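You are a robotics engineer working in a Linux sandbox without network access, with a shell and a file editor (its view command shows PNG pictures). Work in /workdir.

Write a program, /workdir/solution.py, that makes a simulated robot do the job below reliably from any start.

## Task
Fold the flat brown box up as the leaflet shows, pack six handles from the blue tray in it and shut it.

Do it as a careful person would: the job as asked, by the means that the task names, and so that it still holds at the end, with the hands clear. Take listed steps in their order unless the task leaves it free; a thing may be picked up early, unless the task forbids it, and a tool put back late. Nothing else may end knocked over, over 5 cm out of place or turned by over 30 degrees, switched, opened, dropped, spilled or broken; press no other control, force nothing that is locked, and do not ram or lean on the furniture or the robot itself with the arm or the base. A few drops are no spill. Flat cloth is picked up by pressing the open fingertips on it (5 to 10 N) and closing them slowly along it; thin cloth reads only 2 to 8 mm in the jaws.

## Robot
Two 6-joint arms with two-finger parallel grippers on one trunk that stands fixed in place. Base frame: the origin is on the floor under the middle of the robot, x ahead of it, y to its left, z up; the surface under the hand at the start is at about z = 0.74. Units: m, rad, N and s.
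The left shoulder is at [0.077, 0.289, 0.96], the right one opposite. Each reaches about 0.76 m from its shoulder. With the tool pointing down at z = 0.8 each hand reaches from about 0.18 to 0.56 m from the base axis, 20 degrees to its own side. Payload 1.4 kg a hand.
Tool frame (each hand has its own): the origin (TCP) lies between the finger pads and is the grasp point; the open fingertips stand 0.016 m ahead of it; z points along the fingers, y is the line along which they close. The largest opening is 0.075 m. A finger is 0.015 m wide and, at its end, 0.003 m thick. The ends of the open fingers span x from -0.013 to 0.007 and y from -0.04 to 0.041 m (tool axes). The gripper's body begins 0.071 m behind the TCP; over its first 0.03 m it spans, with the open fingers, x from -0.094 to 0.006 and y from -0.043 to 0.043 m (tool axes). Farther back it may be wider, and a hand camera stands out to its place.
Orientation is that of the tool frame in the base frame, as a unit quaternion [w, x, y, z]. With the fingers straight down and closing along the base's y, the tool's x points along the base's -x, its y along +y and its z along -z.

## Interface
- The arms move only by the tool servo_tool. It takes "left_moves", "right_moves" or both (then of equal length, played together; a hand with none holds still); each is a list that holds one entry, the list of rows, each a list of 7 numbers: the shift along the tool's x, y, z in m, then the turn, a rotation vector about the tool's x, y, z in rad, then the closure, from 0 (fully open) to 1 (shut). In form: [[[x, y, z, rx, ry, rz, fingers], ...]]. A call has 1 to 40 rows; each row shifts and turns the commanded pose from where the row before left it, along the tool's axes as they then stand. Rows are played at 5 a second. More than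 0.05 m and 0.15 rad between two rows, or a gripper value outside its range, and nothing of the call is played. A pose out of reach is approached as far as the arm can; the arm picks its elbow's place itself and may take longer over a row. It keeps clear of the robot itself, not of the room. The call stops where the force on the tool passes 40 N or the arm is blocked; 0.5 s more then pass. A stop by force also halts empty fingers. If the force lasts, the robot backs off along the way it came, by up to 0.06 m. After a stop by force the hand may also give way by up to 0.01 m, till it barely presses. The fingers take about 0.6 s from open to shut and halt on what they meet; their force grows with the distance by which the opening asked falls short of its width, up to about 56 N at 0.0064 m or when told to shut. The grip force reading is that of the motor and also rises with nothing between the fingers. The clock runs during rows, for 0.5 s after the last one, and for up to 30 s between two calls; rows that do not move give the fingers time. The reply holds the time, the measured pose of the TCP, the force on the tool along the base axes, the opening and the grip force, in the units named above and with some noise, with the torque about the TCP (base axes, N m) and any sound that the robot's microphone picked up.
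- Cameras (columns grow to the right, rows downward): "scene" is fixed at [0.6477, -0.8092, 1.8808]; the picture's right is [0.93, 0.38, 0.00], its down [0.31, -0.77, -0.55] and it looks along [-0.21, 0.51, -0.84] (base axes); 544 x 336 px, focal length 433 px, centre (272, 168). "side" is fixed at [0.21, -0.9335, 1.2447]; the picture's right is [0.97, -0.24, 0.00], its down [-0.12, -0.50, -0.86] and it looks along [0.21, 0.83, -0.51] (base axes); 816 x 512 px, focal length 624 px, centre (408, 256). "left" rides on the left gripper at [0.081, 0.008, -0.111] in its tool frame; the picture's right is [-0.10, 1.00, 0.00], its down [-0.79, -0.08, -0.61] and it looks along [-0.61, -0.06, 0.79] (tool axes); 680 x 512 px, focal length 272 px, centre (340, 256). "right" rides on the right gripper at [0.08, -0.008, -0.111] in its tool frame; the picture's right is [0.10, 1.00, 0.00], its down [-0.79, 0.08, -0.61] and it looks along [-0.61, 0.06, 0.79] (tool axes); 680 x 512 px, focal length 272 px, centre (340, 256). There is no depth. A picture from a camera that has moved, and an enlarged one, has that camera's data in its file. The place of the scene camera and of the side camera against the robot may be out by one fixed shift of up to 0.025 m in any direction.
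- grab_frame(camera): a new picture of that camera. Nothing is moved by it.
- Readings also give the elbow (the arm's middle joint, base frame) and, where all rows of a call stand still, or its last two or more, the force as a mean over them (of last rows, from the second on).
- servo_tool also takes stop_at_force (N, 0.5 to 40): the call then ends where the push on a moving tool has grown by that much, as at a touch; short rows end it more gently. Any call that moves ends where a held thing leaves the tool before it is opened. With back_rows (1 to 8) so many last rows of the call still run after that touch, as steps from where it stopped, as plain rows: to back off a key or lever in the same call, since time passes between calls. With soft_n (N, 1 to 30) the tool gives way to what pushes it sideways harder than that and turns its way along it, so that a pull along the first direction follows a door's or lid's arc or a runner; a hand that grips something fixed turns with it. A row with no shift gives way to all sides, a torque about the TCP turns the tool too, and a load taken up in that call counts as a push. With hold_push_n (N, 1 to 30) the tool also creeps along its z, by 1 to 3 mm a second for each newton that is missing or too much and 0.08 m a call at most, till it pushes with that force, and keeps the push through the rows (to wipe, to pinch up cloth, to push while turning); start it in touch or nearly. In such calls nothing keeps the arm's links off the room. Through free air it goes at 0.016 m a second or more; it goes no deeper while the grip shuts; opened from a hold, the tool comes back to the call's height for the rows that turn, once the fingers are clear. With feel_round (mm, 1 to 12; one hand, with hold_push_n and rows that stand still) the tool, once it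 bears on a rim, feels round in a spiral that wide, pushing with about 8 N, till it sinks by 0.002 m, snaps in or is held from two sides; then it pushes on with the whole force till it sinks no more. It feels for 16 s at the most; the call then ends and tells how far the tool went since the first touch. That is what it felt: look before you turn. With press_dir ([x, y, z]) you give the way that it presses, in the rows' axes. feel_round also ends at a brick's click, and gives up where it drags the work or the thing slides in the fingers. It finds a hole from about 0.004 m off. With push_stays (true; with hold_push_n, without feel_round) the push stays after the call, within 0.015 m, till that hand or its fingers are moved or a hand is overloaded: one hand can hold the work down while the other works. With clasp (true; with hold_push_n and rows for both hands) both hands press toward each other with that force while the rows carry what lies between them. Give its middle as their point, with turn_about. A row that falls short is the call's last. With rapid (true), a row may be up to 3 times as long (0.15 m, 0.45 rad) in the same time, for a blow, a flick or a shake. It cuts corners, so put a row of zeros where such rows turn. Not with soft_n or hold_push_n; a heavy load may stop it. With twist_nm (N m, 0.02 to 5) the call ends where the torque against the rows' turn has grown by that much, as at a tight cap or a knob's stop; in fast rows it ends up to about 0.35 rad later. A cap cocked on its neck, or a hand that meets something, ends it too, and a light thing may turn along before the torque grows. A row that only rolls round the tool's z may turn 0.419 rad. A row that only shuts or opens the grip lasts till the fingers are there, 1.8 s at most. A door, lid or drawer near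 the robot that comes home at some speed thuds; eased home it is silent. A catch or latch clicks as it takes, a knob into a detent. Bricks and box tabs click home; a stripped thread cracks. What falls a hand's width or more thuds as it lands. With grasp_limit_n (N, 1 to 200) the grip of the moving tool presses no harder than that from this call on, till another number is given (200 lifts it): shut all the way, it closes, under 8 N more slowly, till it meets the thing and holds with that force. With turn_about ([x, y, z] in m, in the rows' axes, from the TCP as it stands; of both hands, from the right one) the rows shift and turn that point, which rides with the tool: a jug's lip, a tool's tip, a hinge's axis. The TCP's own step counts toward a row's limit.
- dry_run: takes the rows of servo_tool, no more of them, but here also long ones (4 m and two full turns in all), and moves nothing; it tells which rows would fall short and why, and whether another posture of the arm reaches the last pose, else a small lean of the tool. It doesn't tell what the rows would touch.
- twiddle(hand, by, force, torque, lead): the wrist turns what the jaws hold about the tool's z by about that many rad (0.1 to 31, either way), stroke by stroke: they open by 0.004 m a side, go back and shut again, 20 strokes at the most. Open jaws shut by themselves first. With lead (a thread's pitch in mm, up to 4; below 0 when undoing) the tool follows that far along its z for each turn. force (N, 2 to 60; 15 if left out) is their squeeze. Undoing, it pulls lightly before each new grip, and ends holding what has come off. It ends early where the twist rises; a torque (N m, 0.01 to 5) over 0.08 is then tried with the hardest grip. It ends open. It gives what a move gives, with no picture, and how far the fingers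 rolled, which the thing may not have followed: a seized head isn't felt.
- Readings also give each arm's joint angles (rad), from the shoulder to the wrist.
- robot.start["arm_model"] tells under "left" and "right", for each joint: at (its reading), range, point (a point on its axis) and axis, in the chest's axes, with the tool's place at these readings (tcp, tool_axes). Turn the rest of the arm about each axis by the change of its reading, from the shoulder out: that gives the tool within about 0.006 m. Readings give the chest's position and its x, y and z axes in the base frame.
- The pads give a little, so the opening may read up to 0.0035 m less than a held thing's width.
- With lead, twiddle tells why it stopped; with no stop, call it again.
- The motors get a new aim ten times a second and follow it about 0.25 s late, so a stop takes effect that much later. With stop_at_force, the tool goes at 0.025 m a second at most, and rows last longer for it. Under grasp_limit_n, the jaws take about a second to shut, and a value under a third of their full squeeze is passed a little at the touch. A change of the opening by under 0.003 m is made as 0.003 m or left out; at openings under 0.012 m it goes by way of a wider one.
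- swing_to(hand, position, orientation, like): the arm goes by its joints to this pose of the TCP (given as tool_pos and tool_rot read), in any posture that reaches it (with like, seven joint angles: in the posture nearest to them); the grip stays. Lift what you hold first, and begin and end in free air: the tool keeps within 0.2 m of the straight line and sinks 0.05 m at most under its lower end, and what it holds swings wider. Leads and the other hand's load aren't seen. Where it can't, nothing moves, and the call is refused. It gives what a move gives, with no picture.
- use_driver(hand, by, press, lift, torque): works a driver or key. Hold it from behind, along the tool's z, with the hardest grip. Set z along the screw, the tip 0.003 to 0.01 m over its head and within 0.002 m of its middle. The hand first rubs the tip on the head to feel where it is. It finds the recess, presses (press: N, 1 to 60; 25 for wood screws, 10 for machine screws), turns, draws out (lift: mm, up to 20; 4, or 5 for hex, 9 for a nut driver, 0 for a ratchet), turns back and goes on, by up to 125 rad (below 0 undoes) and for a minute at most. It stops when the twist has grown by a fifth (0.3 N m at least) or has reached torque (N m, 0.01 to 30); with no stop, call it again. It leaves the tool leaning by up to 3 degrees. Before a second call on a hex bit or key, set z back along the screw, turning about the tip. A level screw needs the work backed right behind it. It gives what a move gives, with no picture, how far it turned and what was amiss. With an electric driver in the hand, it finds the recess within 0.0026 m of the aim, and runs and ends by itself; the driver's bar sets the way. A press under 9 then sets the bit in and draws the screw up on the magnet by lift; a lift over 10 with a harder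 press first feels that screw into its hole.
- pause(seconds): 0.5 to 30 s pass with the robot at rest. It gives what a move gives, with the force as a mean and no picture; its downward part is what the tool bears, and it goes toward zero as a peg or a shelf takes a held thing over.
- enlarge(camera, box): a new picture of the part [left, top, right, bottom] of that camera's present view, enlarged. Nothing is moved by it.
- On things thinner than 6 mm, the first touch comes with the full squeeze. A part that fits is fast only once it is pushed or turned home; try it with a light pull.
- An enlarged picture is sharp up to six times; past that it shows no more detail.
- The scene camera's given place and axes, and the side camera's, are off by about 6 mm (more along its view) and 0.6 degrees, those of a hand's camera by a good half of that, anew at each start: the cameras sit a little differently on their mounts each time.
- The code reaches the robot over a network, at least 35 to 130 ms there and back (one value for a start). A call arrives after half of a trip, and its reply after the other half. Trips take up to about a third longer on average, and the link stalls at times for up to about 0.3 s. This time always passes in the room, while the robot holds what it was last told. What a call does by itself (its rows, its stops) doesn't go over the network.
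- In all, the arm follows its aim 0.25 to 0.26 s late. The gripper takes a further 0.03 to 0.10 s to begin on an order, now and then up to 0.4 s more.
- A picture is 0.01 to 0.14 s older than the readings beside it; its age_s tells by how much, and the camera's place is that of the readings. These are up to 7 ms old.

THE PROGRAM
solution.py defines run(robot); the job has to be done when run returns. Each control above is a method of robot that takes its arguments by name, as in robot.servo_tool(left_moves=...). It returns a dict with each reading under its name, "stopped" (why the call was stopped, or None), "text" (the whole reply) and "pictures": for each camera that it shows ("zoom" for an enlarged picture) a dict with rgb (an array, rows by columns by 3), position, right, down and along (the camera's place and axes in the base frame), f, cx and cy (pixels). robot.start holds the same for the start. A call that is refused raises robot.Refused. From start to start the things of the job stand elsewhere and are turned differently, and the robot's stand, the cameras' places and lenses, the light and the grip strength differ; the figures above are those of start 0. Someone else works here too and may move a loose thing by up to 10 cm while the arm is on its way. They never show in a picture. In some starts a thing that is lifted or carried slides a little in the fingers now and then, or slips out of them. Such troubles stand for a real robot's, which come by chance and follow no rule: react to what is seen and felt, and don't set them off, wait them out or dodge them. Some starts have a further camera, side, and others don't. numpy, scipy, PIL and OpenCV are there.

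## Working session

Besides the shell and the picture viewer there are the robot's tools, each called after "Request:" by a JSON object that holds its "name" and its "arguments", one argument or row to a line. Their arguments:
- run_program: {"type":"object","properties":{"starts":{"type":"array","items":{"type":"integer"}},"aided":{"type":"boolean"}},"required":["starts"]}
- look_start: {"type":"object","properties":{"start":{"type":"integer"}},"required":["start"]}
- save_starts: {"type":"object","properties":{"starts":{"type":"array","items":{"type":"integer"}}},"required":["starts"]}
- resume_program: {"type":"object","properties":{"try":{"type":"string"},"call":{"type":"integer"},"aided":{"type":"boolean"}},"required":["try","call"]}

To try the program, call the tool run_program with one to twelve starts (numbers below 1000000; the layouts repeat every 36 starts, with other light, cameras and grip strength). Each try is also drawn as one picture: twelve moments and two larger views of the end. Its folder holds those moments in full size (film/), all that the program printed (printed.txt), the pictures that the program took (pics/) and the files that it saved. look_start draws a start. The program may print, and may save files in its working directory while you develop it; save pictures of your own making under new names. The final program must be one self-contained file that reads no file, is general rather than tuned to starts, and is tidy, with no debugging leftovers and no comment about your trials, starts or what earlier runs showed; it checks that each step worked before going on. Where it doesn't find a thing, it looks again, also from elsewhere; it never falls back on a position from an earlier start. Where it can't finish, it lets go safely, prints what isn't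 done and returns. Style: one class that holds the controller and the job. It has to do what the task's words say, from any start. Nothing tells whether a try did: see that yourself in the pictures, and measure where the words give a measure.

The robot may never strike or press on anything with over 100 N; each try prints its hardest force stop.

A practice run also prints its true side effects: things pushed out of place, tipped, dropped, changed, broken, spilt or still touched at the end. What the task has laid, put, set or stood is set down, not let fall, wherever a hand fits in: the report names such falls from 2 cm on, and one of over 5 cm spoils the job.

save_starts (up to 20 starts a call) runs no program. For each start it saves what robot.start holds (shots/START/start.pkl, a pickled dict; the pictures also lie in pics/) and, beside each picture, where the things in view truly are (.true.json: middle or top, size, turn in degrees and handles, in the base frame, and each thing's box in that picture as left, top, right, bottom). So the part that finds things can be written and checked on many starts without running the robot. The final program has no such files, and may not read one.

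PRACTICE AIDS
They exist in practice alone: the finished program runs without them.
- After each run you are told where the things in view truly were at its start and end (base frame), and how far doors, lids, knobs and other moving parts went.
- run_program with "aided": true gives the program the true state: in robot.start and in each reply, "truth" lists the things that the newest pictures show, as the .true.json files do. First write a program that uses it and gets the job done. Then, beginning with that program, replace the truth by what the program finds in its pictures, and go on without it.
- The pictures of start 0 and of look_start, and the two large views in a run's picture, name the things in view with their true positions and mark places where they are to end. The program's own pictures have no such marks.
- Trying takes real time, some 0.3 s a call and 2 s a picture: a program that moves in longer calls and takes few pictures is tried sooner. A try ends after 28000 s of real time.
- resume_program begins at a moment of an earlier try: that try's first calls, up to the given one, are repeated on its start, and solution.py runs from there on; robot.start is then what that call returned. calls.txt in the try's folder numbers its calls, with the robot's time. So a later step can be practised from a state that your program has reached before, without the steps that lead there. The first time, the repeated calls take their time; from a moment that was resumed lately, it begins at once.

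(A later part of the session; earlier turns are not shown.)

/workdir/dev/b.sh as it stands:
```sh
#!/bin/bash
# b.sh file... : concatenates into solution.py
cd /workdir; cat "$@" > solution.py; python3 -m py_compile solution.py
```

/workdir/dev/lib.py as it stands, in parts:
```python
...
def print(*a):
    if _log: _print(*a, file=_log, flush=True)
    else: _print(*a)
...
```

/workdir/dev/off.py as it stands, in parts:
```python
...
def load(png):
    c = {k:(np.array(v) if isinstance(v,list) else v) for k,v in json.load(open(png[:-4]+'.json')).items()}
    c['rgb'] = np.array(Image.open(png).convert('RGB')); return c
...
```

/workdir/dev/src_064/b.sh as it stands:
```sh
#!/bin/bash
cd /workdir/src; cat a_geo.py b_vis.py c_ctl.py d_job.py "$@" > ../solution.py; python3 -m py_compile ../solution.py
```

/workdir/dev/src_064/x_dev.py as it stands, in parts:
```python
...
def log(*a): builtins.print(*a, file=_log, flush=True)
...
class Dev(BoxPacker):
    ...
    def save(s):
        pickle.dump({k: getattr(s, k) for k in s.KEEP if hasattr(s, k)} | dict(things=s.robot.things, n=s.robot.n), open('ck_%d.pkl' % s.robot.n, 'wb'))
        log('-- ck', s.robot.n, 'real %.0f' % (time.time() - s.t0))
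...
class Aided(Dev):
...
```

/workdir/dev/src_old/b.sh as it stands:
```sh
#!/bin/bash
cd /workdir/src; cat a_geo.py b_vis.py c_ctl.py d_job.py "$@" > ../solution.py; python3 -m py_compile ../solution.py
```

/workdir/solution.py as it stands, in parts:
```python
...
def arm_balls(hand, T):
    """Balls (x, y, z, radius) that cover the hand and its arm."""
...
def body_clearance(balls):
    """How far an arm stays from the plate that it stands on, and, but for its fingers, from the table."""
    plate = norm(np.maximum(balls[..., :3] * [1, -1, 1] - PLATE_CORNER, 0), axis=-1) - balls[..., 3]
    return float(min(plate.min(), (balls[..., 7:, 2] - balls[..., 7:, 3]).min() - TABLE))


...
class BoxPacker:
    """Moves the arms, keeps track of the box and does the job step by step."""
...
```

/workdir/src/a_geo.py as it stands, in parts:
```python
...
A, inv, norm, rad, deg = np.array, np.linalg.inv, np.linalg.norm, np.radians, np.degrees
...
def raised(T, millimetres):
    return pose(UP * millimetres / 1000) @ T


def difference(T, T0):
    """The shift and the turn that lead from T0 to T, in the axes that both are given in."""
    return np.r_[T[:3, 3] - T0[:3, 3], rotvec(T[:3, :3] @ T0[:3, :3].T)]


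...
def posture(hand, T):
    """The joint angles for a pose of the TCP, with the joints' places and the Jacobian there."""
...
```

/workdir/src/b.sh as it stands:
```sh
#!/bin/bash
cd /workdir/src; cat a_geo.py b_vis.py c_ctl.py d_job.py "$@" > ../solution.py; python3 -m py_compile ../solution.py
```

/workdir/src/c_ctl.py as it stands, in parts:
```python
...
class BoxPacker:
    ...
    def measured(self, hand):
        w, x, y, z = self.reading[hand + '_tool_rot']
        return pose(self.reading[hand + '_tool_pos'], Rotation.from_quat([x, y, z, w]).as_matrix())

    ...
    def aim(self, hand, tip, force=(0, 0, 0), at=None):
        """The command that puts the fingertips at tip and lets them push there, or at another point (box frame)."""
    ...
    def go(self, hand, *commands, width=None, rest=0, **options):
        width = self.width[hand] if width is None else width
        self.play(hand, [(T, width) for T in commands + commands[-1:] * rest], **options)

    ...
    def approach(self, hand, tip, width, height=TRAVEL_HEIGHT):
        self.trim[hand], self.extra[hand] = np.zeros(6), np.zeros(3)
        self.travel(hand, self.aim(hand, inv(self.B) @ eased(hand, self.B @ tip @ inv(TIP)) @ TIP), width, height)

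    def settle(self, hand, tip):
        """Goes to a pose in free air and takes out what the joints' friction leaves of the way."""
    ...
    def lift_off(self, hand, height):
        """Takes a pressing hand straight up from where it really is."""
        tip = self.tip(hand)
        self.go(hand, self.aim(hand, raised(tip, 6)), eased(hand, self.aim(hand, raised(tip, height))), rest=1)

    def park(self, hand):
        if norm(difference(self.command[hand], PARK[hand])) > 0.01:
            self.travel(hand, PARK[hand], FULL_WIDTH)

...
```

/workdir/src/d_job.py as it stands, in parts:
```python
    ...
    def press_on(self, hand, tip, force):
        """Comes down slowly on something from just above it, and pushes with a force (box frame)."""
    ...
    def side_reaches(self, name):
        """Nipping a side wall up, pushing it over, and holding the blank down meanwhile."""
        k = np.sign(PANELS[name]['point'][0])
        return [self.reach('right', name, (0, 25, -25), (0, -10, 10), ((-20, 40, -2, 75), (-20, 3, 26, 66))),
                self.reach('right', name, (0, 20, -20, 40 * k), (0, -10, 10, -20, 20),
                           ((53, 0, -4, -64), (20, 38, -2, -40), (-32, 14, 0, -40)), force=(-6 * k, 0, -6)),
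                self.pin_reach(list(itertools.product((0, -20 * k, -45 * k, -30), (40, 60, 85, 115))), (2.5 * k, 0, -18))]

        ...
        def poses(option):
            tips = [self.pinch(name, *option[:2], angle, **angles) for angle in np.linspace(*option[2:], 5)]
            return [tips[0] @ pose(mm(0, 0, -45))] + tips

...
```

View /workdir/runs/069_start11/film.png

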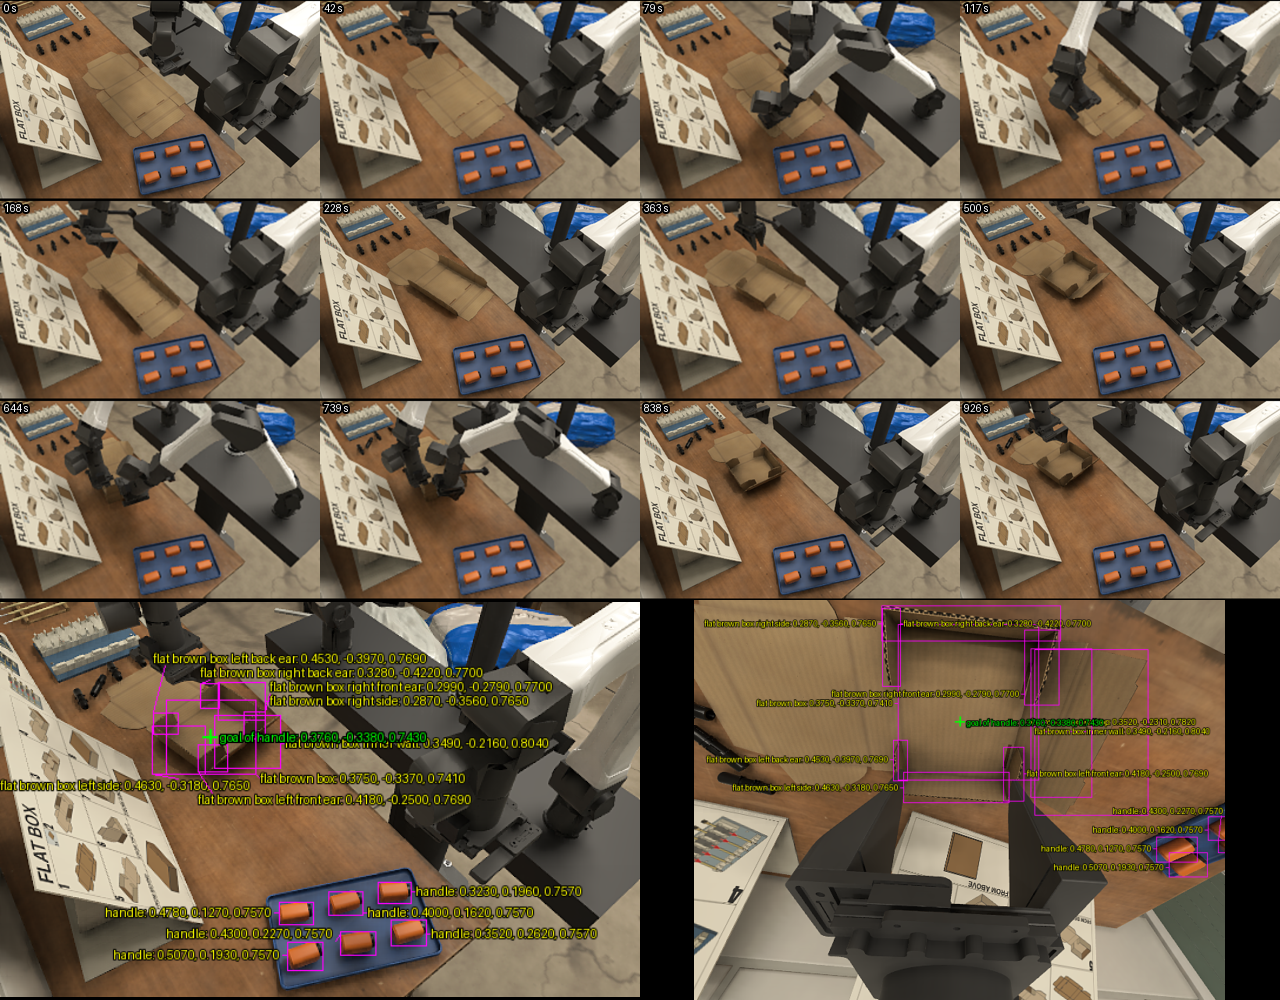

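```bash
cd /workdir && python3 -c "
from PIL import Image
a=Image.open('runs/069_start11/film/08_644s.png');print(a.size)
W,H=a.size
b=Image.open('runs/069_start11/film/09_739s.png')
box=(int(W*.15),0,int(W*.85),int(H*.7))
m=Image.new('RGB',(1400,460))
m.paste(a.crop(box).resize((700,460)),(0,0));m.paste(b.crop(box).resize((700,460)),(700,0));m.save('/tmp/m.png')"; awk '$2>640 && $2<648' runs/069_start11/calls.txt | head -3;  awk '$2>736 && $2<742' runs/069_start11/calls.txt | head -3; sed -n '/#352/,/arrange/p' runs/069_start11/log.txt | cut -c1-130;  grep -B2 '#352' runs/069_start11/log.txt; cat dev/mock.py
```

```text
(640, 400)
363 640.8 s servo_tool
364 641.8 s servo_tool
365 642.8 s servo_tool
431 736.6 s servo_tool
432 737.6 s servo_tool
433 739.0 s servo_tool
hold    r #352 [90 -1 21|88 -1 21] F -1 0 -0 gap 2.1 g 56 
follow  l #360 [ 0.  -1.4  0.4] [-0.  5. -3.] [-10 108 72] F 1 -1 1  
follow  l #361 [-0.1 -0.9  0. ] [ 0. -1.  0.] [-10 95 76] F -2 2 -0  
follow  l #362 [-0.  -1.1 -0.5] [ -1. -10.   4.] [-9 82 74] F -1 3 1  
follow  l #363 [ 0.4 -5.9 -3.9] [  2. -11.  14.] [-12 74 63] F 1 7 2  
follow  l #364 [-0.  -6.1 -2.6] [  2. -11.  13.] [-12 73 63] F 1 7 1  
follow  l #365 [-0.3 -6.8 -1.4] [ 5. -7. 12.] [-14 69 63|-15 102 41] F 1 7 0 gap 39.9 g 0 
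follow  l #366 [-0.3 -6.1 -1.8] [  5. -12.   9.] [-15 66 62|-16 108 35] F -2 9 3 gap 49.3 g 0 
follow  l #367 [ 0.7 -7.4 -4.5] [  5. -14.  10.] [-15 64 55|-16 108 28] F -2 11 6 gap 51.8 g 0 
follow  l #368 [ 1.6 -8.7 -6.5] [  5. -15.   4.] [-15 63 54|-16 105 30] F -5 14 10 gap 48.3 g 0 
follow  l #369 [  2.4  -9.3 -10. ] [  4. -16.   3.] [-14 62 47|-15 101 27] F -4 13 12 gap 43.7 g 0 
follow  l #370 [  2.5  -8.9 -11.3] [ 10. -16.  28.] [-20 62 14|-21 98 1] F 0 8 6 gap 38.1 g 0 
follow  l #371 [ 1.1 -7.2 -7.3] [ 12. -25.  21.] [-22 71 14|-24 106 6] F -2 13 6 gap 36.0 g 0 
follow  l #372 [ 1.3 -8.1 -6.2] [  9. -27.  13.] [-18 75 14|-20 106 12] F -4 16 6 gap 31.5 g 0 
   NOTE 373 left hand out of reach, approached as far as the arm can: row 1 (row 1: the arm would meet the other arm; short by 0.0
   lost  out of reach
-- ck 384 real 562
   survey  0.23
   arrange  [ 394. -329.   16.] -1.00 -> [ 370. -200.  -15.] 0.30
   choose left (10, 1, -22) room 0.30 free 8
   choose right ('far side', 0, -1, 8) room 0.51 free 8
hold    r #352 [90 -1 21|88 -1 21] F -1 0 -0 gap 2.1 g 56 
import sys,os,pickle
os.chdir('/tmp'); exec(open('/workdir/solution.py').read())
log=print
L=pickle.load(open('/workdir/dev/lay.pkl','rb'))
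class Fake:
    Refused=Exception
    def __init__(s,i): s.start=pickle.load(open('/workdir/shots/%d/start.pkl'%i,'rb')); s.r=dict(s.start,stopped=None,text=''); s.n=s.rows=0; s.low=2.2
    def servo_tool(s,**k):
        s.n+=1
        for h in HANDS:
            for row in k.get(h+'_moves',[[]])[0]:
                w,x,y,z=s.r[h+'_tool_rot']; T=pose(s.r[h+'_tool_pos'],Rotation.from_quat([x,y,z,w]).as_matrix())@pose(row[:3],rot(row[3:6])); s.rows+=1
                assert norm(row[:3])<=.05 and norm(row[3:6])<=.15
                r=posture(h,T)['room']
                if r<-0.1: s.bad=min(getattr(s,'bad',0),r)
                s.r[h+'_tool_pos']=T[:3,3]; s.r[h+'_tool_rot']=np.roll(Rotation.from_matrix(T[:3,:3]).as_quat(),1); s.r[h+'_finger_gap']=max(s.low,75*(1-row[6]))/1000
        return dict(s.r)
    def pause(s,**k): return dict(s.r)
class Mock(BoxPacker):
    def note(s,tag,hand=None,*w):
        if getattr(s.robot,'bad',0): print('   OUT',s.step,tag,round(s.robot.bad,2)); s.robot.bad=0
        if tag=='choose':
            r,f=float(w[1].split()[1]),float(w[1].split()[3])
            if r<0.14 or f<3 or V: print('  ',s.step,hand,*w)
        elif tag in('arrange','tight'): print('  ',s.step,tag,*w)
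        elif tag=='plan' and (V or w[-1][[0,2]].min()<.14 or w[-1][[1,3]].min()<.001): print('  ',*w)
    def repeat(s,f,t,done,step,*a): s.step=step.__name__+' '+str(a[0] if a and isinstance(a[0],str) else ''); super().repeat(f,t,done,step,*a)
    def nip_side(s,name,reach): super().nip_side(name,reach); s.angles[name]=14
    def look(s,*a,**k): pass
    def survey(s):
        l=s.l; P=MAP[...,:2].astype(np.float32); free=np.ones(MAP.shape[:2],np.uint8); cell=lambda Q: np.int32(((Q[:,:2]-MAP[0,0,:2])/MAP_STEP)[:,::-1])
        cv2.fillConvexPoly(free,cell(l['tray']),0); free[(MAP[...,0]>l['xmax']+0.012)&(MAP[...,1]<0.02)]=0; free[MAP[...,1]<-0.62]=0
        s.table_edge=l['place'][0]-0.14; s.free=(cv2.distanceTransform(free,2,5)-cv2.distanceTransform(1-free,2,5))*MAP_STEP; s.park('left')
    def see_handles(s,hand): return s.H
    def contents(s,hand): s.step='pack'; return s.done,[]
    def search_handles(s): return sorted(s.H,key=lambda h:h[0])
    def pack_handle(s,h,slot): s.done.append(np.r_[move(s.B,mm(*slot,17)),0]); s.robot.low=26; r=super().pack_handle(h,slot); s.robot.low=2.2; return r
V=len(sys.argv)>2
for i in eval(sys.argv[1]):
    r=Fake(i); d=Mock(r); d.l=L[i]; d.step='cal'; d.done=[]; d.H=[np.r_[h[:3],rad(h[3]%180-90)] for h in L[i]['H']]; print(i,np.round(L[i]['place']*[1000,1000,57.3]))
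    t=time.time(); d.start_estimate(L[i]['place'],[.002,.002,.01]); d.park('left'); d.calibrate(); d.survey(); exec(os.environ.get('DO','d.fold(); d.pack(); r.low=2; d.shut(); d.clear()')); print('   calls',r.n,'rows',r.rows,'%.0f s'%(time.time()-t),flush=True)
```

View /tmp/m.png

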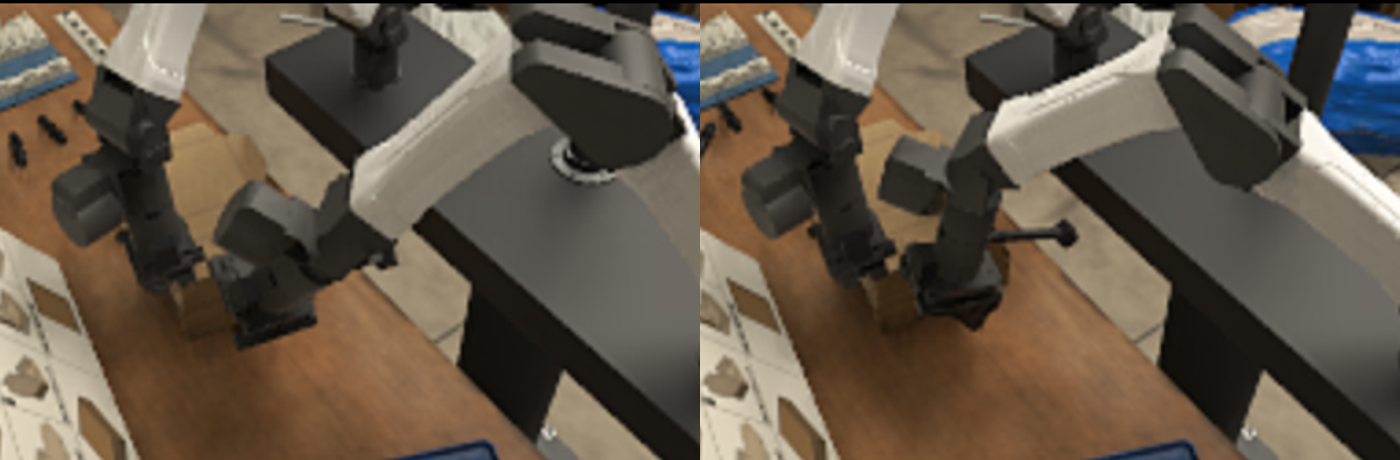

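```bash
cd /workdir && grep -m3 'choose left' runs/069_start0/log.txt runs/069_start3/log.txt; ls runs/069_start0/ck_22.pkl runs/069_start14/ck_22.pkl; cat > src/e7.py <<'E'
MOST_GIVE = 1
@guard
def run(robot):
    d = Aided(robot)
    pinning = d.side_reaches('near side')[2]
    d.park('right')
    for option, way in ((((20, 40), (-10, 40), 225), (-0.14, 0, -1)), (((0, 60), (0, 33), 90), (0, 0, -1)), (((0, 60), (0, 20), 180), (0.3, 0, -1))):
        tip = pinning.poses(option)[0]
        d.approach('left', raised(tip, 45), 0); d.settle('left', raised(tip, 14)); d.press_on('left', tip, A(way) * 9)
        try:
            for f in np.arange(11, 28, 1.5):
                c = d.aim('left', tip, A(way) * f)
                d.go('left', c, rest=1)
                e = difference(c, d.measured('left'))
                log(option, f, 'err %.0f mm %.2f rad' % (norm(e[:3]) * 1000, norm(e[3:])), np.round(posture('left', c)['q'] - d.reading['left_joint angles'], 2), np.round(d.reading['left_wrist_force']))
        except Lost as t:
            e = difference(c, d.measured('left')); log('LOST', f, t, 'err %.0f mm %.2f rad' % (norm(e[:3]) * 1000, norm(e[3:])), np.round(posture('left', c)['q'] - d.reading['left_joint angles'], 2))
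        d.lift_off('left', 60)
E
bash src/b.sh x_dev.py e7.py; echo /workdir/runs/069_start14/ck_22.pkl > dev/resume.txt
```

```text
runs/069_start0/log.txt:   choose left ((np.float64(45.0), 40), (-10, 40), 135) room 0.25 free 17
runs/069_start0/log.txt:   choose left ((np.float64(45.0), 40), (-10, 40), 135) room 0.24 free 17
runs/069_start0/log.txt:   choose left ((np.float64(45.0), 40), (-10, 40), 135) room 0.24 free 17
runs/069_start3/log.txt:   choose left ((-30, 85), (0, 33), 225) room 0.32 free 7
runs/069_start3/log.txt:   choose left ((np.float64(20.0), 85), (-10, 40), 180) room 0.24 free 7
runs/069_start3/log.txt:   choose left ((np.float64(20.0), 85), (-10, 40), 180) room 0.26 free 7
runs/069_start0/ck_22.pkl
runs/069_start14/ck_22.pkl
```

Request:
{"name": "resume_program", "arguments": {
  "try": "069_start14",
  "call": 22,
  "aided": true
}}

```text
start 14: the program ran to its end; ended at 59 s after 8 calls; force stops 0; side effects: flat box is still touched; picture: runs/070_start14/film.png
truly, at the start (base frame, m): flat brown box middle [0.506, -0.101, 0.741], turned 177.0 degrees; handle middle [0.675, 0.244, 0.757], turned -93.0 degrees; flat brown box inside top [0.506, -0.103, 0.743], turned 177.0 degrees; handle middle [0.592, 0.26, 0.757], turned -104.0 degrees; handle middle [0.495, 0.205, 0.757], turned -107.0 degrees; handle middle [0.508, 0.276, 0.757], turned -97.0 degrees; handle middle [0.578, 0.189, 0.757], turned -96.0 degrees; handle middle [0.662, 0.173, 0.757], turned -103.0 degrees; flat brown box right side middle [0.395, -0.095, 0.741], turned to 0.0 degrees (shut 90.0, open 0.0); flat brown box right front ear middle [0.401, 0.007, 0.741], turned to -0.0 degrees (shut 90.0, open 0.0); flat brown box right back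 ear middle [0.39, -0.195, 0.741], turned to 0.0 degrees (shut 90.0, open 0.0); flat brown box front wall middle [0.511, -0.001, 0.741], turned to -0.0 degrees (shut 90.0, open 0.0); flat brown box back wall middle [0.5, -0.202, 0.741], turned to -0.0 degrees (shut 90.0, open 0.0); flat brown box wall top middle [0.513, 0.027, 0.741], turned to -0.0 degrees (shut 90.0, open 0.0); flat brown box right lid wing middle [0.395, -0.295, 0.741], turned to 0.0 degrees (shut 90.0, open 0.0); flat brown box inner wall middle [0.514, 0.054, 0.741], turned to 0.0 degrees (shut 90.0, open 0.0)
truly, at the end (base frame, m): flat brown box middle [0.506, -0.101, 0.741], turned 177.0 degrees; handle middle [0.675, 0.244, 0.757], turned -93.0 degrees; flat brown box inside top [0.506, -0.103, 0.743], turned 177.0 degrees; handle middle [0.592, 0.26, 0.757], turned -104.0 degrees; handle middle [0.495, 0.205, 0.757], turned -107.0 degrees; handle middle [0.508, 0.276, 0.757], turned -97.0 degrees; handle middle [0.578, 0.189, 0.757], turned -96.0 degrees; handle middle [0.662, 0.173, 0.757], turned -103.0 degrees; flat brown box front wall middle [0.511, 0.0, 0.741], turned to 0.0 degrees (shut 90.0, open 0.0); flat brown box wall top middle [0.513, 0.027, 0.741], turned to -0.0 degrees (shut 90.0, open 0.0); flat brown box left side middle [0.616, -0.107, 0.741], turned to 0.0 degrees (shut 90.0, open 0.0); flat brown box inner wall middle [0.514, 0.054, 0.742], turned to -0.0 degrees (shut 90.0, open 0.0); flat brown box left front ear middle [0.622, -0.005, 0.741], turned to 0.0 degrees (shut 90.0, open 0.0); flat brown box right side middle [0.395, -0.095, 0.741], turned to 0.0 degrees (shut 90.0, open 0.0); flat brown box right front ear middle [0.401, 0.007, 0.741], turned to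 0.0 degrees (shut 90.0, open 0.0); flat brown box back wall middle [0.5, -0.202, 0.741], turned to 0.0 degrees (shut 90.0, open 0.0)
truly, parts that move: flat brown box right side turns from 90 (shut) to 0 (open) degrees: 0 at the start, 0 to 0 on the way, 0 at the end; flat brown box right front ear turns from 90 (shut) to 0 (open) degrees: -0 at the start, -0 to -0 on the way, 0 at the end; flat brown box right back ear turns from 90 (shut) to 0 (open) degrees: 0 at the start, 0 to 0 on the way, 0 at the end; flat brown box front wall turns from 90 (shut) to 0 (open) degrees: -0 at the start, -0 to -0 on the way, 0 at the end; flat brown box back wall turns from 90 (shut) to 0 (open) degrees: -0 at the start, -0 to -0 on the way, 0 at the end; flat brown box wall top turns from 90 (shut) to 0 (open) degrees: -0 at the start, -0 to -0 on the way, -0 at the end; flat brown box right lid wing turns from 90 (shut) to 0 (open) degrees: 0 at the start, 0 to 0 on the way, 0 at the end; flat brown box inner wall turns from 90 (shut) to 0 (open) degrees: 0 at the start, 0 to 0 on the way, -0 at the end
```

```bash
cd /workdir && cut -c1-220 runs/070_start14/log.txt
```

```text
Traceback (most recent call last):
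  File "solution.py", line 1435, in run
    try: f(robot)
         ~^^^^^^^
  File "solution.py", line 1482, in run
    log(option, f, 'err %.0f mm %.2f rad' % (norm(e[:3]) * 1000, norm(e[3:])), np.round(posture('left', c)['q'] - d.reading['left_joint angles'], 2), np.round(d.reading['left_wrist_force']))
                                                                                        ~~~~~~~~~~~~~~~~~~~~~~~~^~~~~~~~~~~~~~~~~~~~~~~~~~~~~~~~
ValueError: operands could not be broadcast together with shapes (6,) (7,) 
```

```bash
cd /workdir && sed -i "s/d.reading\['left_joint angles'\]/posture('left', d.measured('left'))['q']/g" src/e7.py && bash src/b.sh x_dev.py e7.py
```

```text
(no output)
```

Request:
{"name": "resume_program", "arguments": {
  "try": "069_start14",
  "call": 22,
  "aided": true
}}

```text
start 14: the program ran to its end; ended at 115 s after 48 calls; force stops 0; side effects: none; picture: runs/071_start14/film.png
truly, at the start (base frame, m): flat brown box middle [0.506, -0.101, 0.741], turned 177.0 degrees; handle middle [0.675, 0.244, 0.757], turned -93.0 degrees; flat brown box inside top [0.506, -0.103, 0.743], turned 177.0 degrees; handle middle [0.592, 0.26, 0.757], turned -104.0 degrees; handle middle [0.495, 0.205, 0.757], turned -107.0 degrees; handle middle [0.508, 0.276, 0.757], turned -97.0 degrees; handle middle [0.578, 0.189, 0.757], turned -96.0 degrees; handle middle [0.662, 0.173, 0.757], turned -103.0 degrees; flat brown box right side middle [0.395, -0.095, 0.741], turned to 0.0 degrees (shut 90.0, open 0.0); flat brown box right front ear middle [0.401, 0.007, 0.741], turned to -0.0 degrees (shut 90.0, open 0.0); flat brown box right back ear middle [0.39, -0.195, 0.741], turned to 0.0 degrees (shut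 90.0, open 0.0); flat brown box front wall middle [0.511, -0.001, 0.741], turned to -0.0 degrees (shut 90.0, open 0.0); flat brown box back wall middle [0.5, -0.202, 0.741], turned to -0.0 degrees (shut 90.0, open 0.0); flat brown box wall top middle [0.513, 0.027, 0.741], turned to -0.0 degrees (shut 90.0, open 0.0); flat brown box right lid wing middle [0.395, -0.295, 0.741], turned to 0.0 degrees (shut 90.0, open 0.0); flat brown box inner wall middle [0.514, 0.054, 0.741], turned to 0.0 degrees (shut 90.0, open 0.0)
truly, at the end (base frame, m): flat brown box middle [0.506, -0.102, 0.742], turned 177.0 degrees; handle middle [0.675, 0.244, 0.757], turned -93.0 degrees; flat brown box inside top [0.506, -0.104, 0.743], turned 177.0 degrees; handle middle [0.592, 0.26, 0.757], turned -104.0 degrees; handle middle [0.495, 0.205, 0.757], turned -107.0 degrees; handle middle [0.508, 0.276, 0.757], turned -97.0 degrees; handle middle [0.578, 0.189, 0.757], turned -96.0 degrees; handle middle [0.662, 0.173, 0.757], turned -103.0 degrees; flat brown box front wall middle [0.511, -0.002, 0.742], turned to 0.2 degrees (shut 90.0, open 0.0); flat brown box wall top middle [0.513, 0.026, 0.742], turned to -0.0 degrees (shut 90.0, open 0.0); flat brown box right front ear middle [0.401, 0.006, 0.742], turned to 0.2 degrees (shut 90.0, open 0.0); flat brown box inner wall middle [0.514, 0.053, 0.742], turned to -0.0 degrees (shut 90.0, open 0.0); flat brown box right side middle [0.395, -0.096, 0.742], turned to 0.0 degrees (shut 90.0, open 0.0); flat brown box left front ear middle [0.622, -0.006, 0.742], turned to 0.2 degrees (shut 90.0, open 0.0); flat brown box left side middle [0.616, -0.108, 0.742], turned to 0.0 degrees (shut 90.0, open 0.0); flat brown box back wall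 middle [0.5, -0.203, 0.742], turned to -0.1 degrees (shut 90.0, open 0.0)
truly, parts that move: flat brown box right side turns from 90 (shut) to 0 (open) degrees: 0 at the start, 0 to 0 on the way, 0 at the end; flat brown box right front ear turns from 90 (shut) to 0 (open) degrees: -0 at the start, -0 to 0.2 on the way, 0.2 at the end; flat brown box right back ear turns from 90 (shut) to 0 (open) degrees: 0 at the start, 0 to 0 on the way, 0 at the end; flat brown box front wall turns from 90 (shut) to 0 (open) degrees: -0 at the start, -0 to 0.2 on the way, 0.2 at the end; flat brown box back wall turns from 90 (shut) to 0 (open) degrees: -0 at the start, -0.2 to -0 on the way, -0.1 at the end; flat brown box wall top turns from 90 (shut) to 0 (open) degrees: -0 at the start, -0 to -0 on the way, -0 at the end; flat brown box right lid wing turns from 90 (shut) to 0 (open) degrees: 0 at the start, 0 to 0 on the way, 0 at the end; flat brown box inner wall turns from 90 (shut) to 0 (open) degrees: 0 at the start, 0 to 0 on the way, -0 at the end
```

```bash
cd /workdir && cut -c1-220 runs/071_start14/log.txt
```

```text
((20, 40), (-10, 40), 225) 11.0 err 84 mm 0.23 rad [-0.01  0.07  0.06  0.09  0.11  0.02] [ 0. -1. 11.]
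((20, 40), (-10, 40), 225) 12.5 err 96 mm 0.26 rad [-0.01  0.08  0.06  0.11  0.12  0.03] [ 2. -1. 12.]
((20, 40), (-10, 40), 225) 14.0 err 107 mm 0.29 rad [-0.01  0.09  0.07  0.11  0.13  0.03] [ 1.  0. 14.]
   NOTE 33 stopped in row 2 (left hand): the arm was blocked (hand on something outside); the commanded pose is now the measured one
LOST 15.5 stopped in row 2 (left hand): the arm was blocked (hand on something outside); the commanded pose is now the measured one err 129 mm 0.36 rad [-0.01  0.1   0.09  0.14  0.17  0.04]
((0, 60), (0, 33), 90) 11.0 err 68 mm 0.18 rad [0.   0.08 0.03 0.06 0.04 0.  ] [ 1. -0. 11.]
((0, 60), (0, 33), 90) 12.5 err 77 mm 0.20 rad [0.   0.1  0.03 0.07 0.05 0.  ] [ 1. -1. 13.]
((0, 60), (0, 33), 90) 14.0 err 85 mm 0.23 rad [ 0.    0.12  0.01  0.09  0.06 -0.  ] [ 0. -1. 14.]
((0, 60), (0, 33), 90) 15.5 err 93 mm 0.25 rad [0.01 0.12 0.03 0.09 0.06 0.  ] [-1.  0. 14.]
((0, 60), (0, 33), 90) 17.0 err 102 mm 0.27 rad [0.   0.13 0.04 0.09 0.07 0.  ] [ 2. -2. 17.]
((0, 60), (0, 33), 90) 18.5 err 111 mm 0.29 rad [0.   0.14 0.05 0.09 0.08 0.  ] [ 2. -1. 17.]
((0, 60), (0, 33), 90) 20.0 err 119 mm 0.31 rad [0.   0.14 0.06 0.1  0.09 0.  ] [-1. -0. 20.]
((0, 60), (0, 33), 90) 21.5 err 126 mm 0.33 rad [ 0.    0.16  0.06  0.11  0.1  -0.  ] [ 0. -1. 20.]
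((0, 60), (0, 33), 90) 23.0 err 133 mm 0.36 rad [0.   0.17 0.04 0.13 0.1  0.  ] [-0. -0. 22.]
((0, 60), (0, 33), 90) 24.5 err 142 mm 0.38 rad [0.   0.17 0.07 0.12 0.11 0.  ] [-1. -0. 23.]
((0, 60), (0, 33), 90) 26.0 err 150 mm 0.40 rad [0.   0.18 0.09 0.12 0.12 0.  ] [-1.  1. 24.]
   NOTE 50 stopped in row 2 (left hand): the arm was blocked (hand on something outside); the commanded pose is now the measured one
LOST 27.5 stopped in row 2 (left hand): the arm was blocked (hand on something outside); the commanded pose is now the measured one err 170 mm 0.47 rad [0.   0.21 0.07 0.17 0.15 0.  ]
((0, 60), (0, 20), 180) 11.0 err 51 mm 0.10 rad [ 0.01  0.1  -0.05 -0.01  0.09  0.02] [-3. -1. 11.]
((0, 60), (0, 20), 180) 12.5 err 67 mm 0.12 rad [ 0.01  0.11  0.01 -0.04  0.1   0.02] [-3. -1. 13.]
((0, 60), (0, 20), 180) 14.0 err 64 mm 0.12 rad [ 0.02  0.13 -0.07 -0.03  0.12  0.02] [-3. -0. 13.]
((0, 60), (0, 20), 180) 15.5 err 75 mm 0.14 rad [ 0.02  0.15 -0.07 -0.03  0.13  0.02] [-4. -0. 16.]
((0, 60), (0, 20), 180) 17.0 err 78 mm 0.15 rad [ 0.02  0.14 -0.03 -0.07  0.14  0.02] [-3. -0. 17.]
((0, 60), (0, 20), 180) 18.5 err 86 mm 0.16 rad [ 0.02  0.15 -0.03 -0.07  0.16  0.03] [-3. -1. 18.]
((0, 60), (0, 20), 180) 20.0 err 92 mm 0.18 rad [ 0.02  0.15 -0.02 -0.09  0.17  0.03] [-5. -0. 20.]
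((0, 60), (0, 20), 180) 21.5 err 87 mm 0.19 rad [ 0.02  0.15 -0.06 -0.1   0.19  0.03] [-4. -1. 18.]
((0, 60), (0, 20), 180) 23.0 err 106 mm 0.21 rad [ 0.03  0.19 -0.06 -0.07  0.2   0.03] [-4. -2. 23.]
((0, 60), (0, 20), 180) 24.5 err 113 mm 0.23 rad [ 0.03  0.18 -0.02 -0.09  0.21  0.03] [-4. -0. 24.]
((0, 60), (0, 20), 180) 26.0 err 120 mm 0.24 rad [ 0.03  0.17  0.03 -0.14  0.23  0.04] [-5. -0. 26.]
((0, 60), (0, 20), 180) 27.5 err 126 mm 0.25 rad [ 0.03  0.18  0.04 -0.15  0.24  0.04] [-5. -0. 25.]
```

```bash
cd /workdir && cat > /tmp/t1.py <<'E'
import os,pickle
os.chdir('/tmp'); exec(open('/workdir/solution.py').read())
class R: start=pickle.load(open('/workdir/shots/14/start.pkl','rb'))
def case(ck,option,way,fs):
    d=BoxPacker(R); 
    for k,v in pickle.load(open(ck,'rb')).items(): setattr(d,k,v)
    d.trim['left']=np.zeros(6)
    tip=d.side_reaches('near side')[2].poses(option)[0]
    for f in fs:
        c=d.aim('left',tip,A(way)*f); m=d.aim('left',tip); e=difference(c,m)
        print(option,f,'e',np.round(e[:3]*1000),np.round(e[3:],2),'tool',np.round(m[:3,:3].T@e[:3]*1000),'q',np.round(posture('left',c)['q'],2),'dq',np.round(posture('left',c)['q']-posture('left',m)['q'],2),'cz %.3f'%c[2,3], 'free %.0f'%(1000*body_clearance(arm_balls('left',m))))
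ck='/workdir/runs/069_start14/ck_22.pkl'
case(ck,((20, 40), (-10, 40), 225), (-0.14, 0, -1),(14,15.5))
case(ck,((0, 60), (0, 33), 90), (0, 0, -1),(26,27.5))
case(ck,((0, 60), (0, 20), 180), (0.3, 0, -1),(27.5,))
print('ok in 069:'); case(ck,((20, 60), (-10, 40), 180), (-0.14, 0, -1),(18,))
print('blocked 069 start 0/3')
case('/workdir/runs/069_start0/ck_22.pkl',((45, 40), (-10, 40), 135), (-0.14, 0, -1),(13.5,18,))
case('/workdir/runs/069_start3/ck_22.pkl',((-30, 85), (0, 33), 225), (-0.14, 0, -1),(13.5,18,))
case('/workdir/runs/069_start3/ck_22.pkl',((20, 85), (-10, 40), 180), (-0.14, 0, -1),(13.5,18,))
E
python3 /tmp/t1.py; grep -h -A1 -B1 blocked runs/069_start0/log.txt runs/069_start3/log.txt | head -20; cat runs/068*/log.txt | head -30 | cut -c1-200
```

```text
((20, 40), (-10, 40), 225) 14 e [-55.  42. -92.] [ 0.26  0.19 -0.  ] tool [ -2. 108.  38.] q [-0.43  1.41  0.91  0.7  -0.45 -1.13] dq [-0.01  0.1   0.06  0.14  0.15  0.04] cz 0.670 free 19
((20, 40), (-10, 40), 225) 15.5 e [ -62.   47. -100.] [ 0.28  0.21 -0.01] tool [ -1. 120.  41.] q [-0.43  1.42  0.92  0.71 -0.43 -1.12] dq [-0.01  0.11  0.07  0.15  0.17  0.05] cz 0.661 free 19
((0, 60), (0, 33), 90) 26 e [ -81.   75. -113.] [0.33 0.28 0.01] tool [122. -82.  58.] q [-0.54  1.42  0.87  0.99 -0.39  1.01] dq [-0.    0.18  0.1   0.13  0.14 -0.  ] cz 0.648 free 50
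((0, 60), (0, 33), 90) 27.5 e [ -86.   80. -118.] [0.35 0.29 0.01] tool [129. -88.  60.] q [-0.54  1.43  0.87  1.   -0.38  1.01] dq [-0.    0.19  0.1   0.14  0.15 -0.  ] cz 0.643 free 50
((0, 60), (0, 20), 180) 27.5 e [  15.   62. -118.] [ 0.27 -0.09  0.02] tool [-15. 100.  88.] q [-0.48  1.7   0.28  1.09 -0.06 -0.43] dq [ 0.03  0.2   0.01 -0.15  0.27  0.04] cz 0.644 free 46
ok in 069:
((20, 60), (-10, 40), 180) 18 e [ -70.   53. -103.] [ 0.3   0.23 -0.01] tool [ 76. 105.  39.] q [-0.43  1.45  0.84  0.8  -0.43 -0.49] dq [-0.01  0.13  0.08  0.15  0.17  0.05] cz 0.657 free 40
blocked 069 start 0/3
((45, 40), (-10, 40), 135) 13.5 e [-56.  62. -88.] [ 0.28  0.19 -0.01] tool [112.  41.  21.] q [-0.82  1.32  0.98  0.57 -0.3  -0.24] dq [-0.01  0.1   0.06  0.17  0.05  0.02] cz 0.674 free 49
((45, 40), (-10, 40), 135) 18 e [ -76.   86. -111.] [ 0.37  0.25 -0.01] tool [150.  52.  21.] q [-0.82  1.36  1.    0.63 -0.28 -0.23] dq [-0.02  0.14  0.08  0.23  0.07  0.03] cz 0.651 free 49
((-30, 85), (0, 33), 225) 13.5 e [-46.  62. -92.] [ 0.3   0.13 -0.01] tool [-36. 106.  43.] q [-0.84  1.31  1.07  0.64 -0.28 -1.63] dq [-0.01  0.1   0.06  0.16  0.1   0.03] cz 0.674 free 23
((-30, 85), (0, 33), 225) 18 e [ -63.   86. -116.] [ 0.41  0.17 -0.02] tool [-46. 143.  50.] q [-0.84  1.34  1.09  0.7  -0.24 -1.62] dq [-0.02  0.13  0.08  0.21  0.14  0.04] cz 0.649 free 23
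((20, 85), (-10, 40), 180) 13.5 e [-54.  62. -99.] [ 0.3   0.18 -0.01] tool [ 53. 114.  28.] q [-0.79  1.4   0.91  0.56 -0.29 -0.96] dq [-0.01  0.11  0.06  0.18  0.08  0.04] cz 0.666 free 44
((20, 85), (-10, 40), 180) 18 e [ -75.   87. -126.] [ 0.4   0.24 -0.02] tool [ 73. 151.  29.] q [-0.8   1.43  0.93  0.62 -0.27 -0.95] dq [-0.02  0.14  0.09  0.24  0.11  0.05] cz 0.639 free 44
   choose left ((np.float64(45.0), 40), (-10, 40), 135) room 0.25 free 17
   NOTE 37 stopped in row 3 (left hand): the arm was blocked (hand on something outside); the commanded pose is now the measured one
   lost  stopped in row 3 (left hand): the arm was blocked (hand on something outside); the commanded pose is now the measured one
-- ck 48 real 63
--
   choose left ((np.float64(45.0), 40), (-10, 40), 135) room 0.24 free 17
   NOTE 54 stopped in row 3 (left hand): the arm was blocked (hand on something outside); the commanded pose is now the measured one
   lost  stopped in row 3 (left hand): the arm was blocked (hand on something outside); the commanded pose is now the measured one
-- ck 65 real 85
--
   choose left ((np.float64(45.0), 40), (-10, 40), 135) room 0.24 free 17
   NOTE 71 stopped in row 3 (left hand): the arm was blocked (hand on something outside); the commanded pose is now the measured one
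   lost  stopped in row 3 (left hand): the arm was blocked (hand on something outside); the commanded pose is now the measured one
-- ck 82 real 106
--
   choose left ((np.float64(45.0), 40), (-10, 40), 135) room 0.25 free 17
   NOTE 88 stopped in row 3 (left hand): the arm was blocked (hand on something outside); the commanded pose is now the measured one
   lost  stopped in row 3 (left hand): the arm was blocked (hand on something outside); the commanded pose is now the measured one
-- ck 99 real 129
--
0.8 1 2 9: step 57 0.16 err 59 0.16 | 18: step 58 0.17 err 113 0.32 |
0.8 4 2 9: step 57 0.16 err 59 0.16 | 18: step 58 0.17 err 113 0.31 |
0.8 1 10 9: step 57 0.16 err 61 0.16 | 18: step 58 0.17 err 115 0.30 |
0.8 1 1 9: step 57 0.16 err 61 0.17 | 13.5: step 29 0.08 err 88 0.24 | 18: step 29 0.08 err 115 0.31 |
0.8 1 1 9: step 57 0.16 err 61 0.16 | 12: step 20 0.05 err 79 0.22 | 15: step 19 0.06 err 97 0.27 | 18: step 19 0.06 err 115 0.32 |
0.8 4 10 18: step 115 0.33 err 115 0.31 |
0.8 1 3 14: step 89 0.25 err 91 0.25 |
0.8 1 3 12: step 76 0.22 err 79 0.21 |
0.8 1 3 4: step 24 0.07 err 30 0.08 | 14: step 65 0.18 err 91 0.25 |
0.8 1 3 7: step 43 0.13 err 49 0.13 | 14: step 46 0.13 err 91 0.24 |
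0.4 1 2 9: step 49 0.13 err 48 0.11 | 18: step 50 0.13 err 95 0.24 |
0.4 4 2 9: step 49 0.13 err 49 0.12 | 18: step 50 0.13 err 95 0.24 |
0.4 1 10 9: step 49 0.13 err 49 0.12 | 18: step 50 0.13 err 96 0.24 |
0.4 1 1 9: step 49 0.13 err 49 0.12 | 13.5: step 25 0.06 err 73 0.18 | 18: step 25 0.07 err 95 0.24 |
0.4 1 1 9: step 49 0.13 err 49 0.12 | 12: step 17 0.04 err 64 0.16 | 15: step 17 0.04 err 80 0.20 | 18: step 17 0.04 err 95 0.24 |
0.4 4 10 18: step 99 0.26 err 95 0.23 |
0.4 1 3 14: step 76 0.20 err 75 0.19 |
0.4 1 3 12: step 65 0.17 err 65 0.16 |
0.4 1 3 4: step 20 0.06 err 23 0.05 | 14: step 56 0.14 err 75 0.19 |
0.4 1 3 7: step 37 0.10 err 38 0.09 | 14: step 39 0.10 err 75 0.18 |
```

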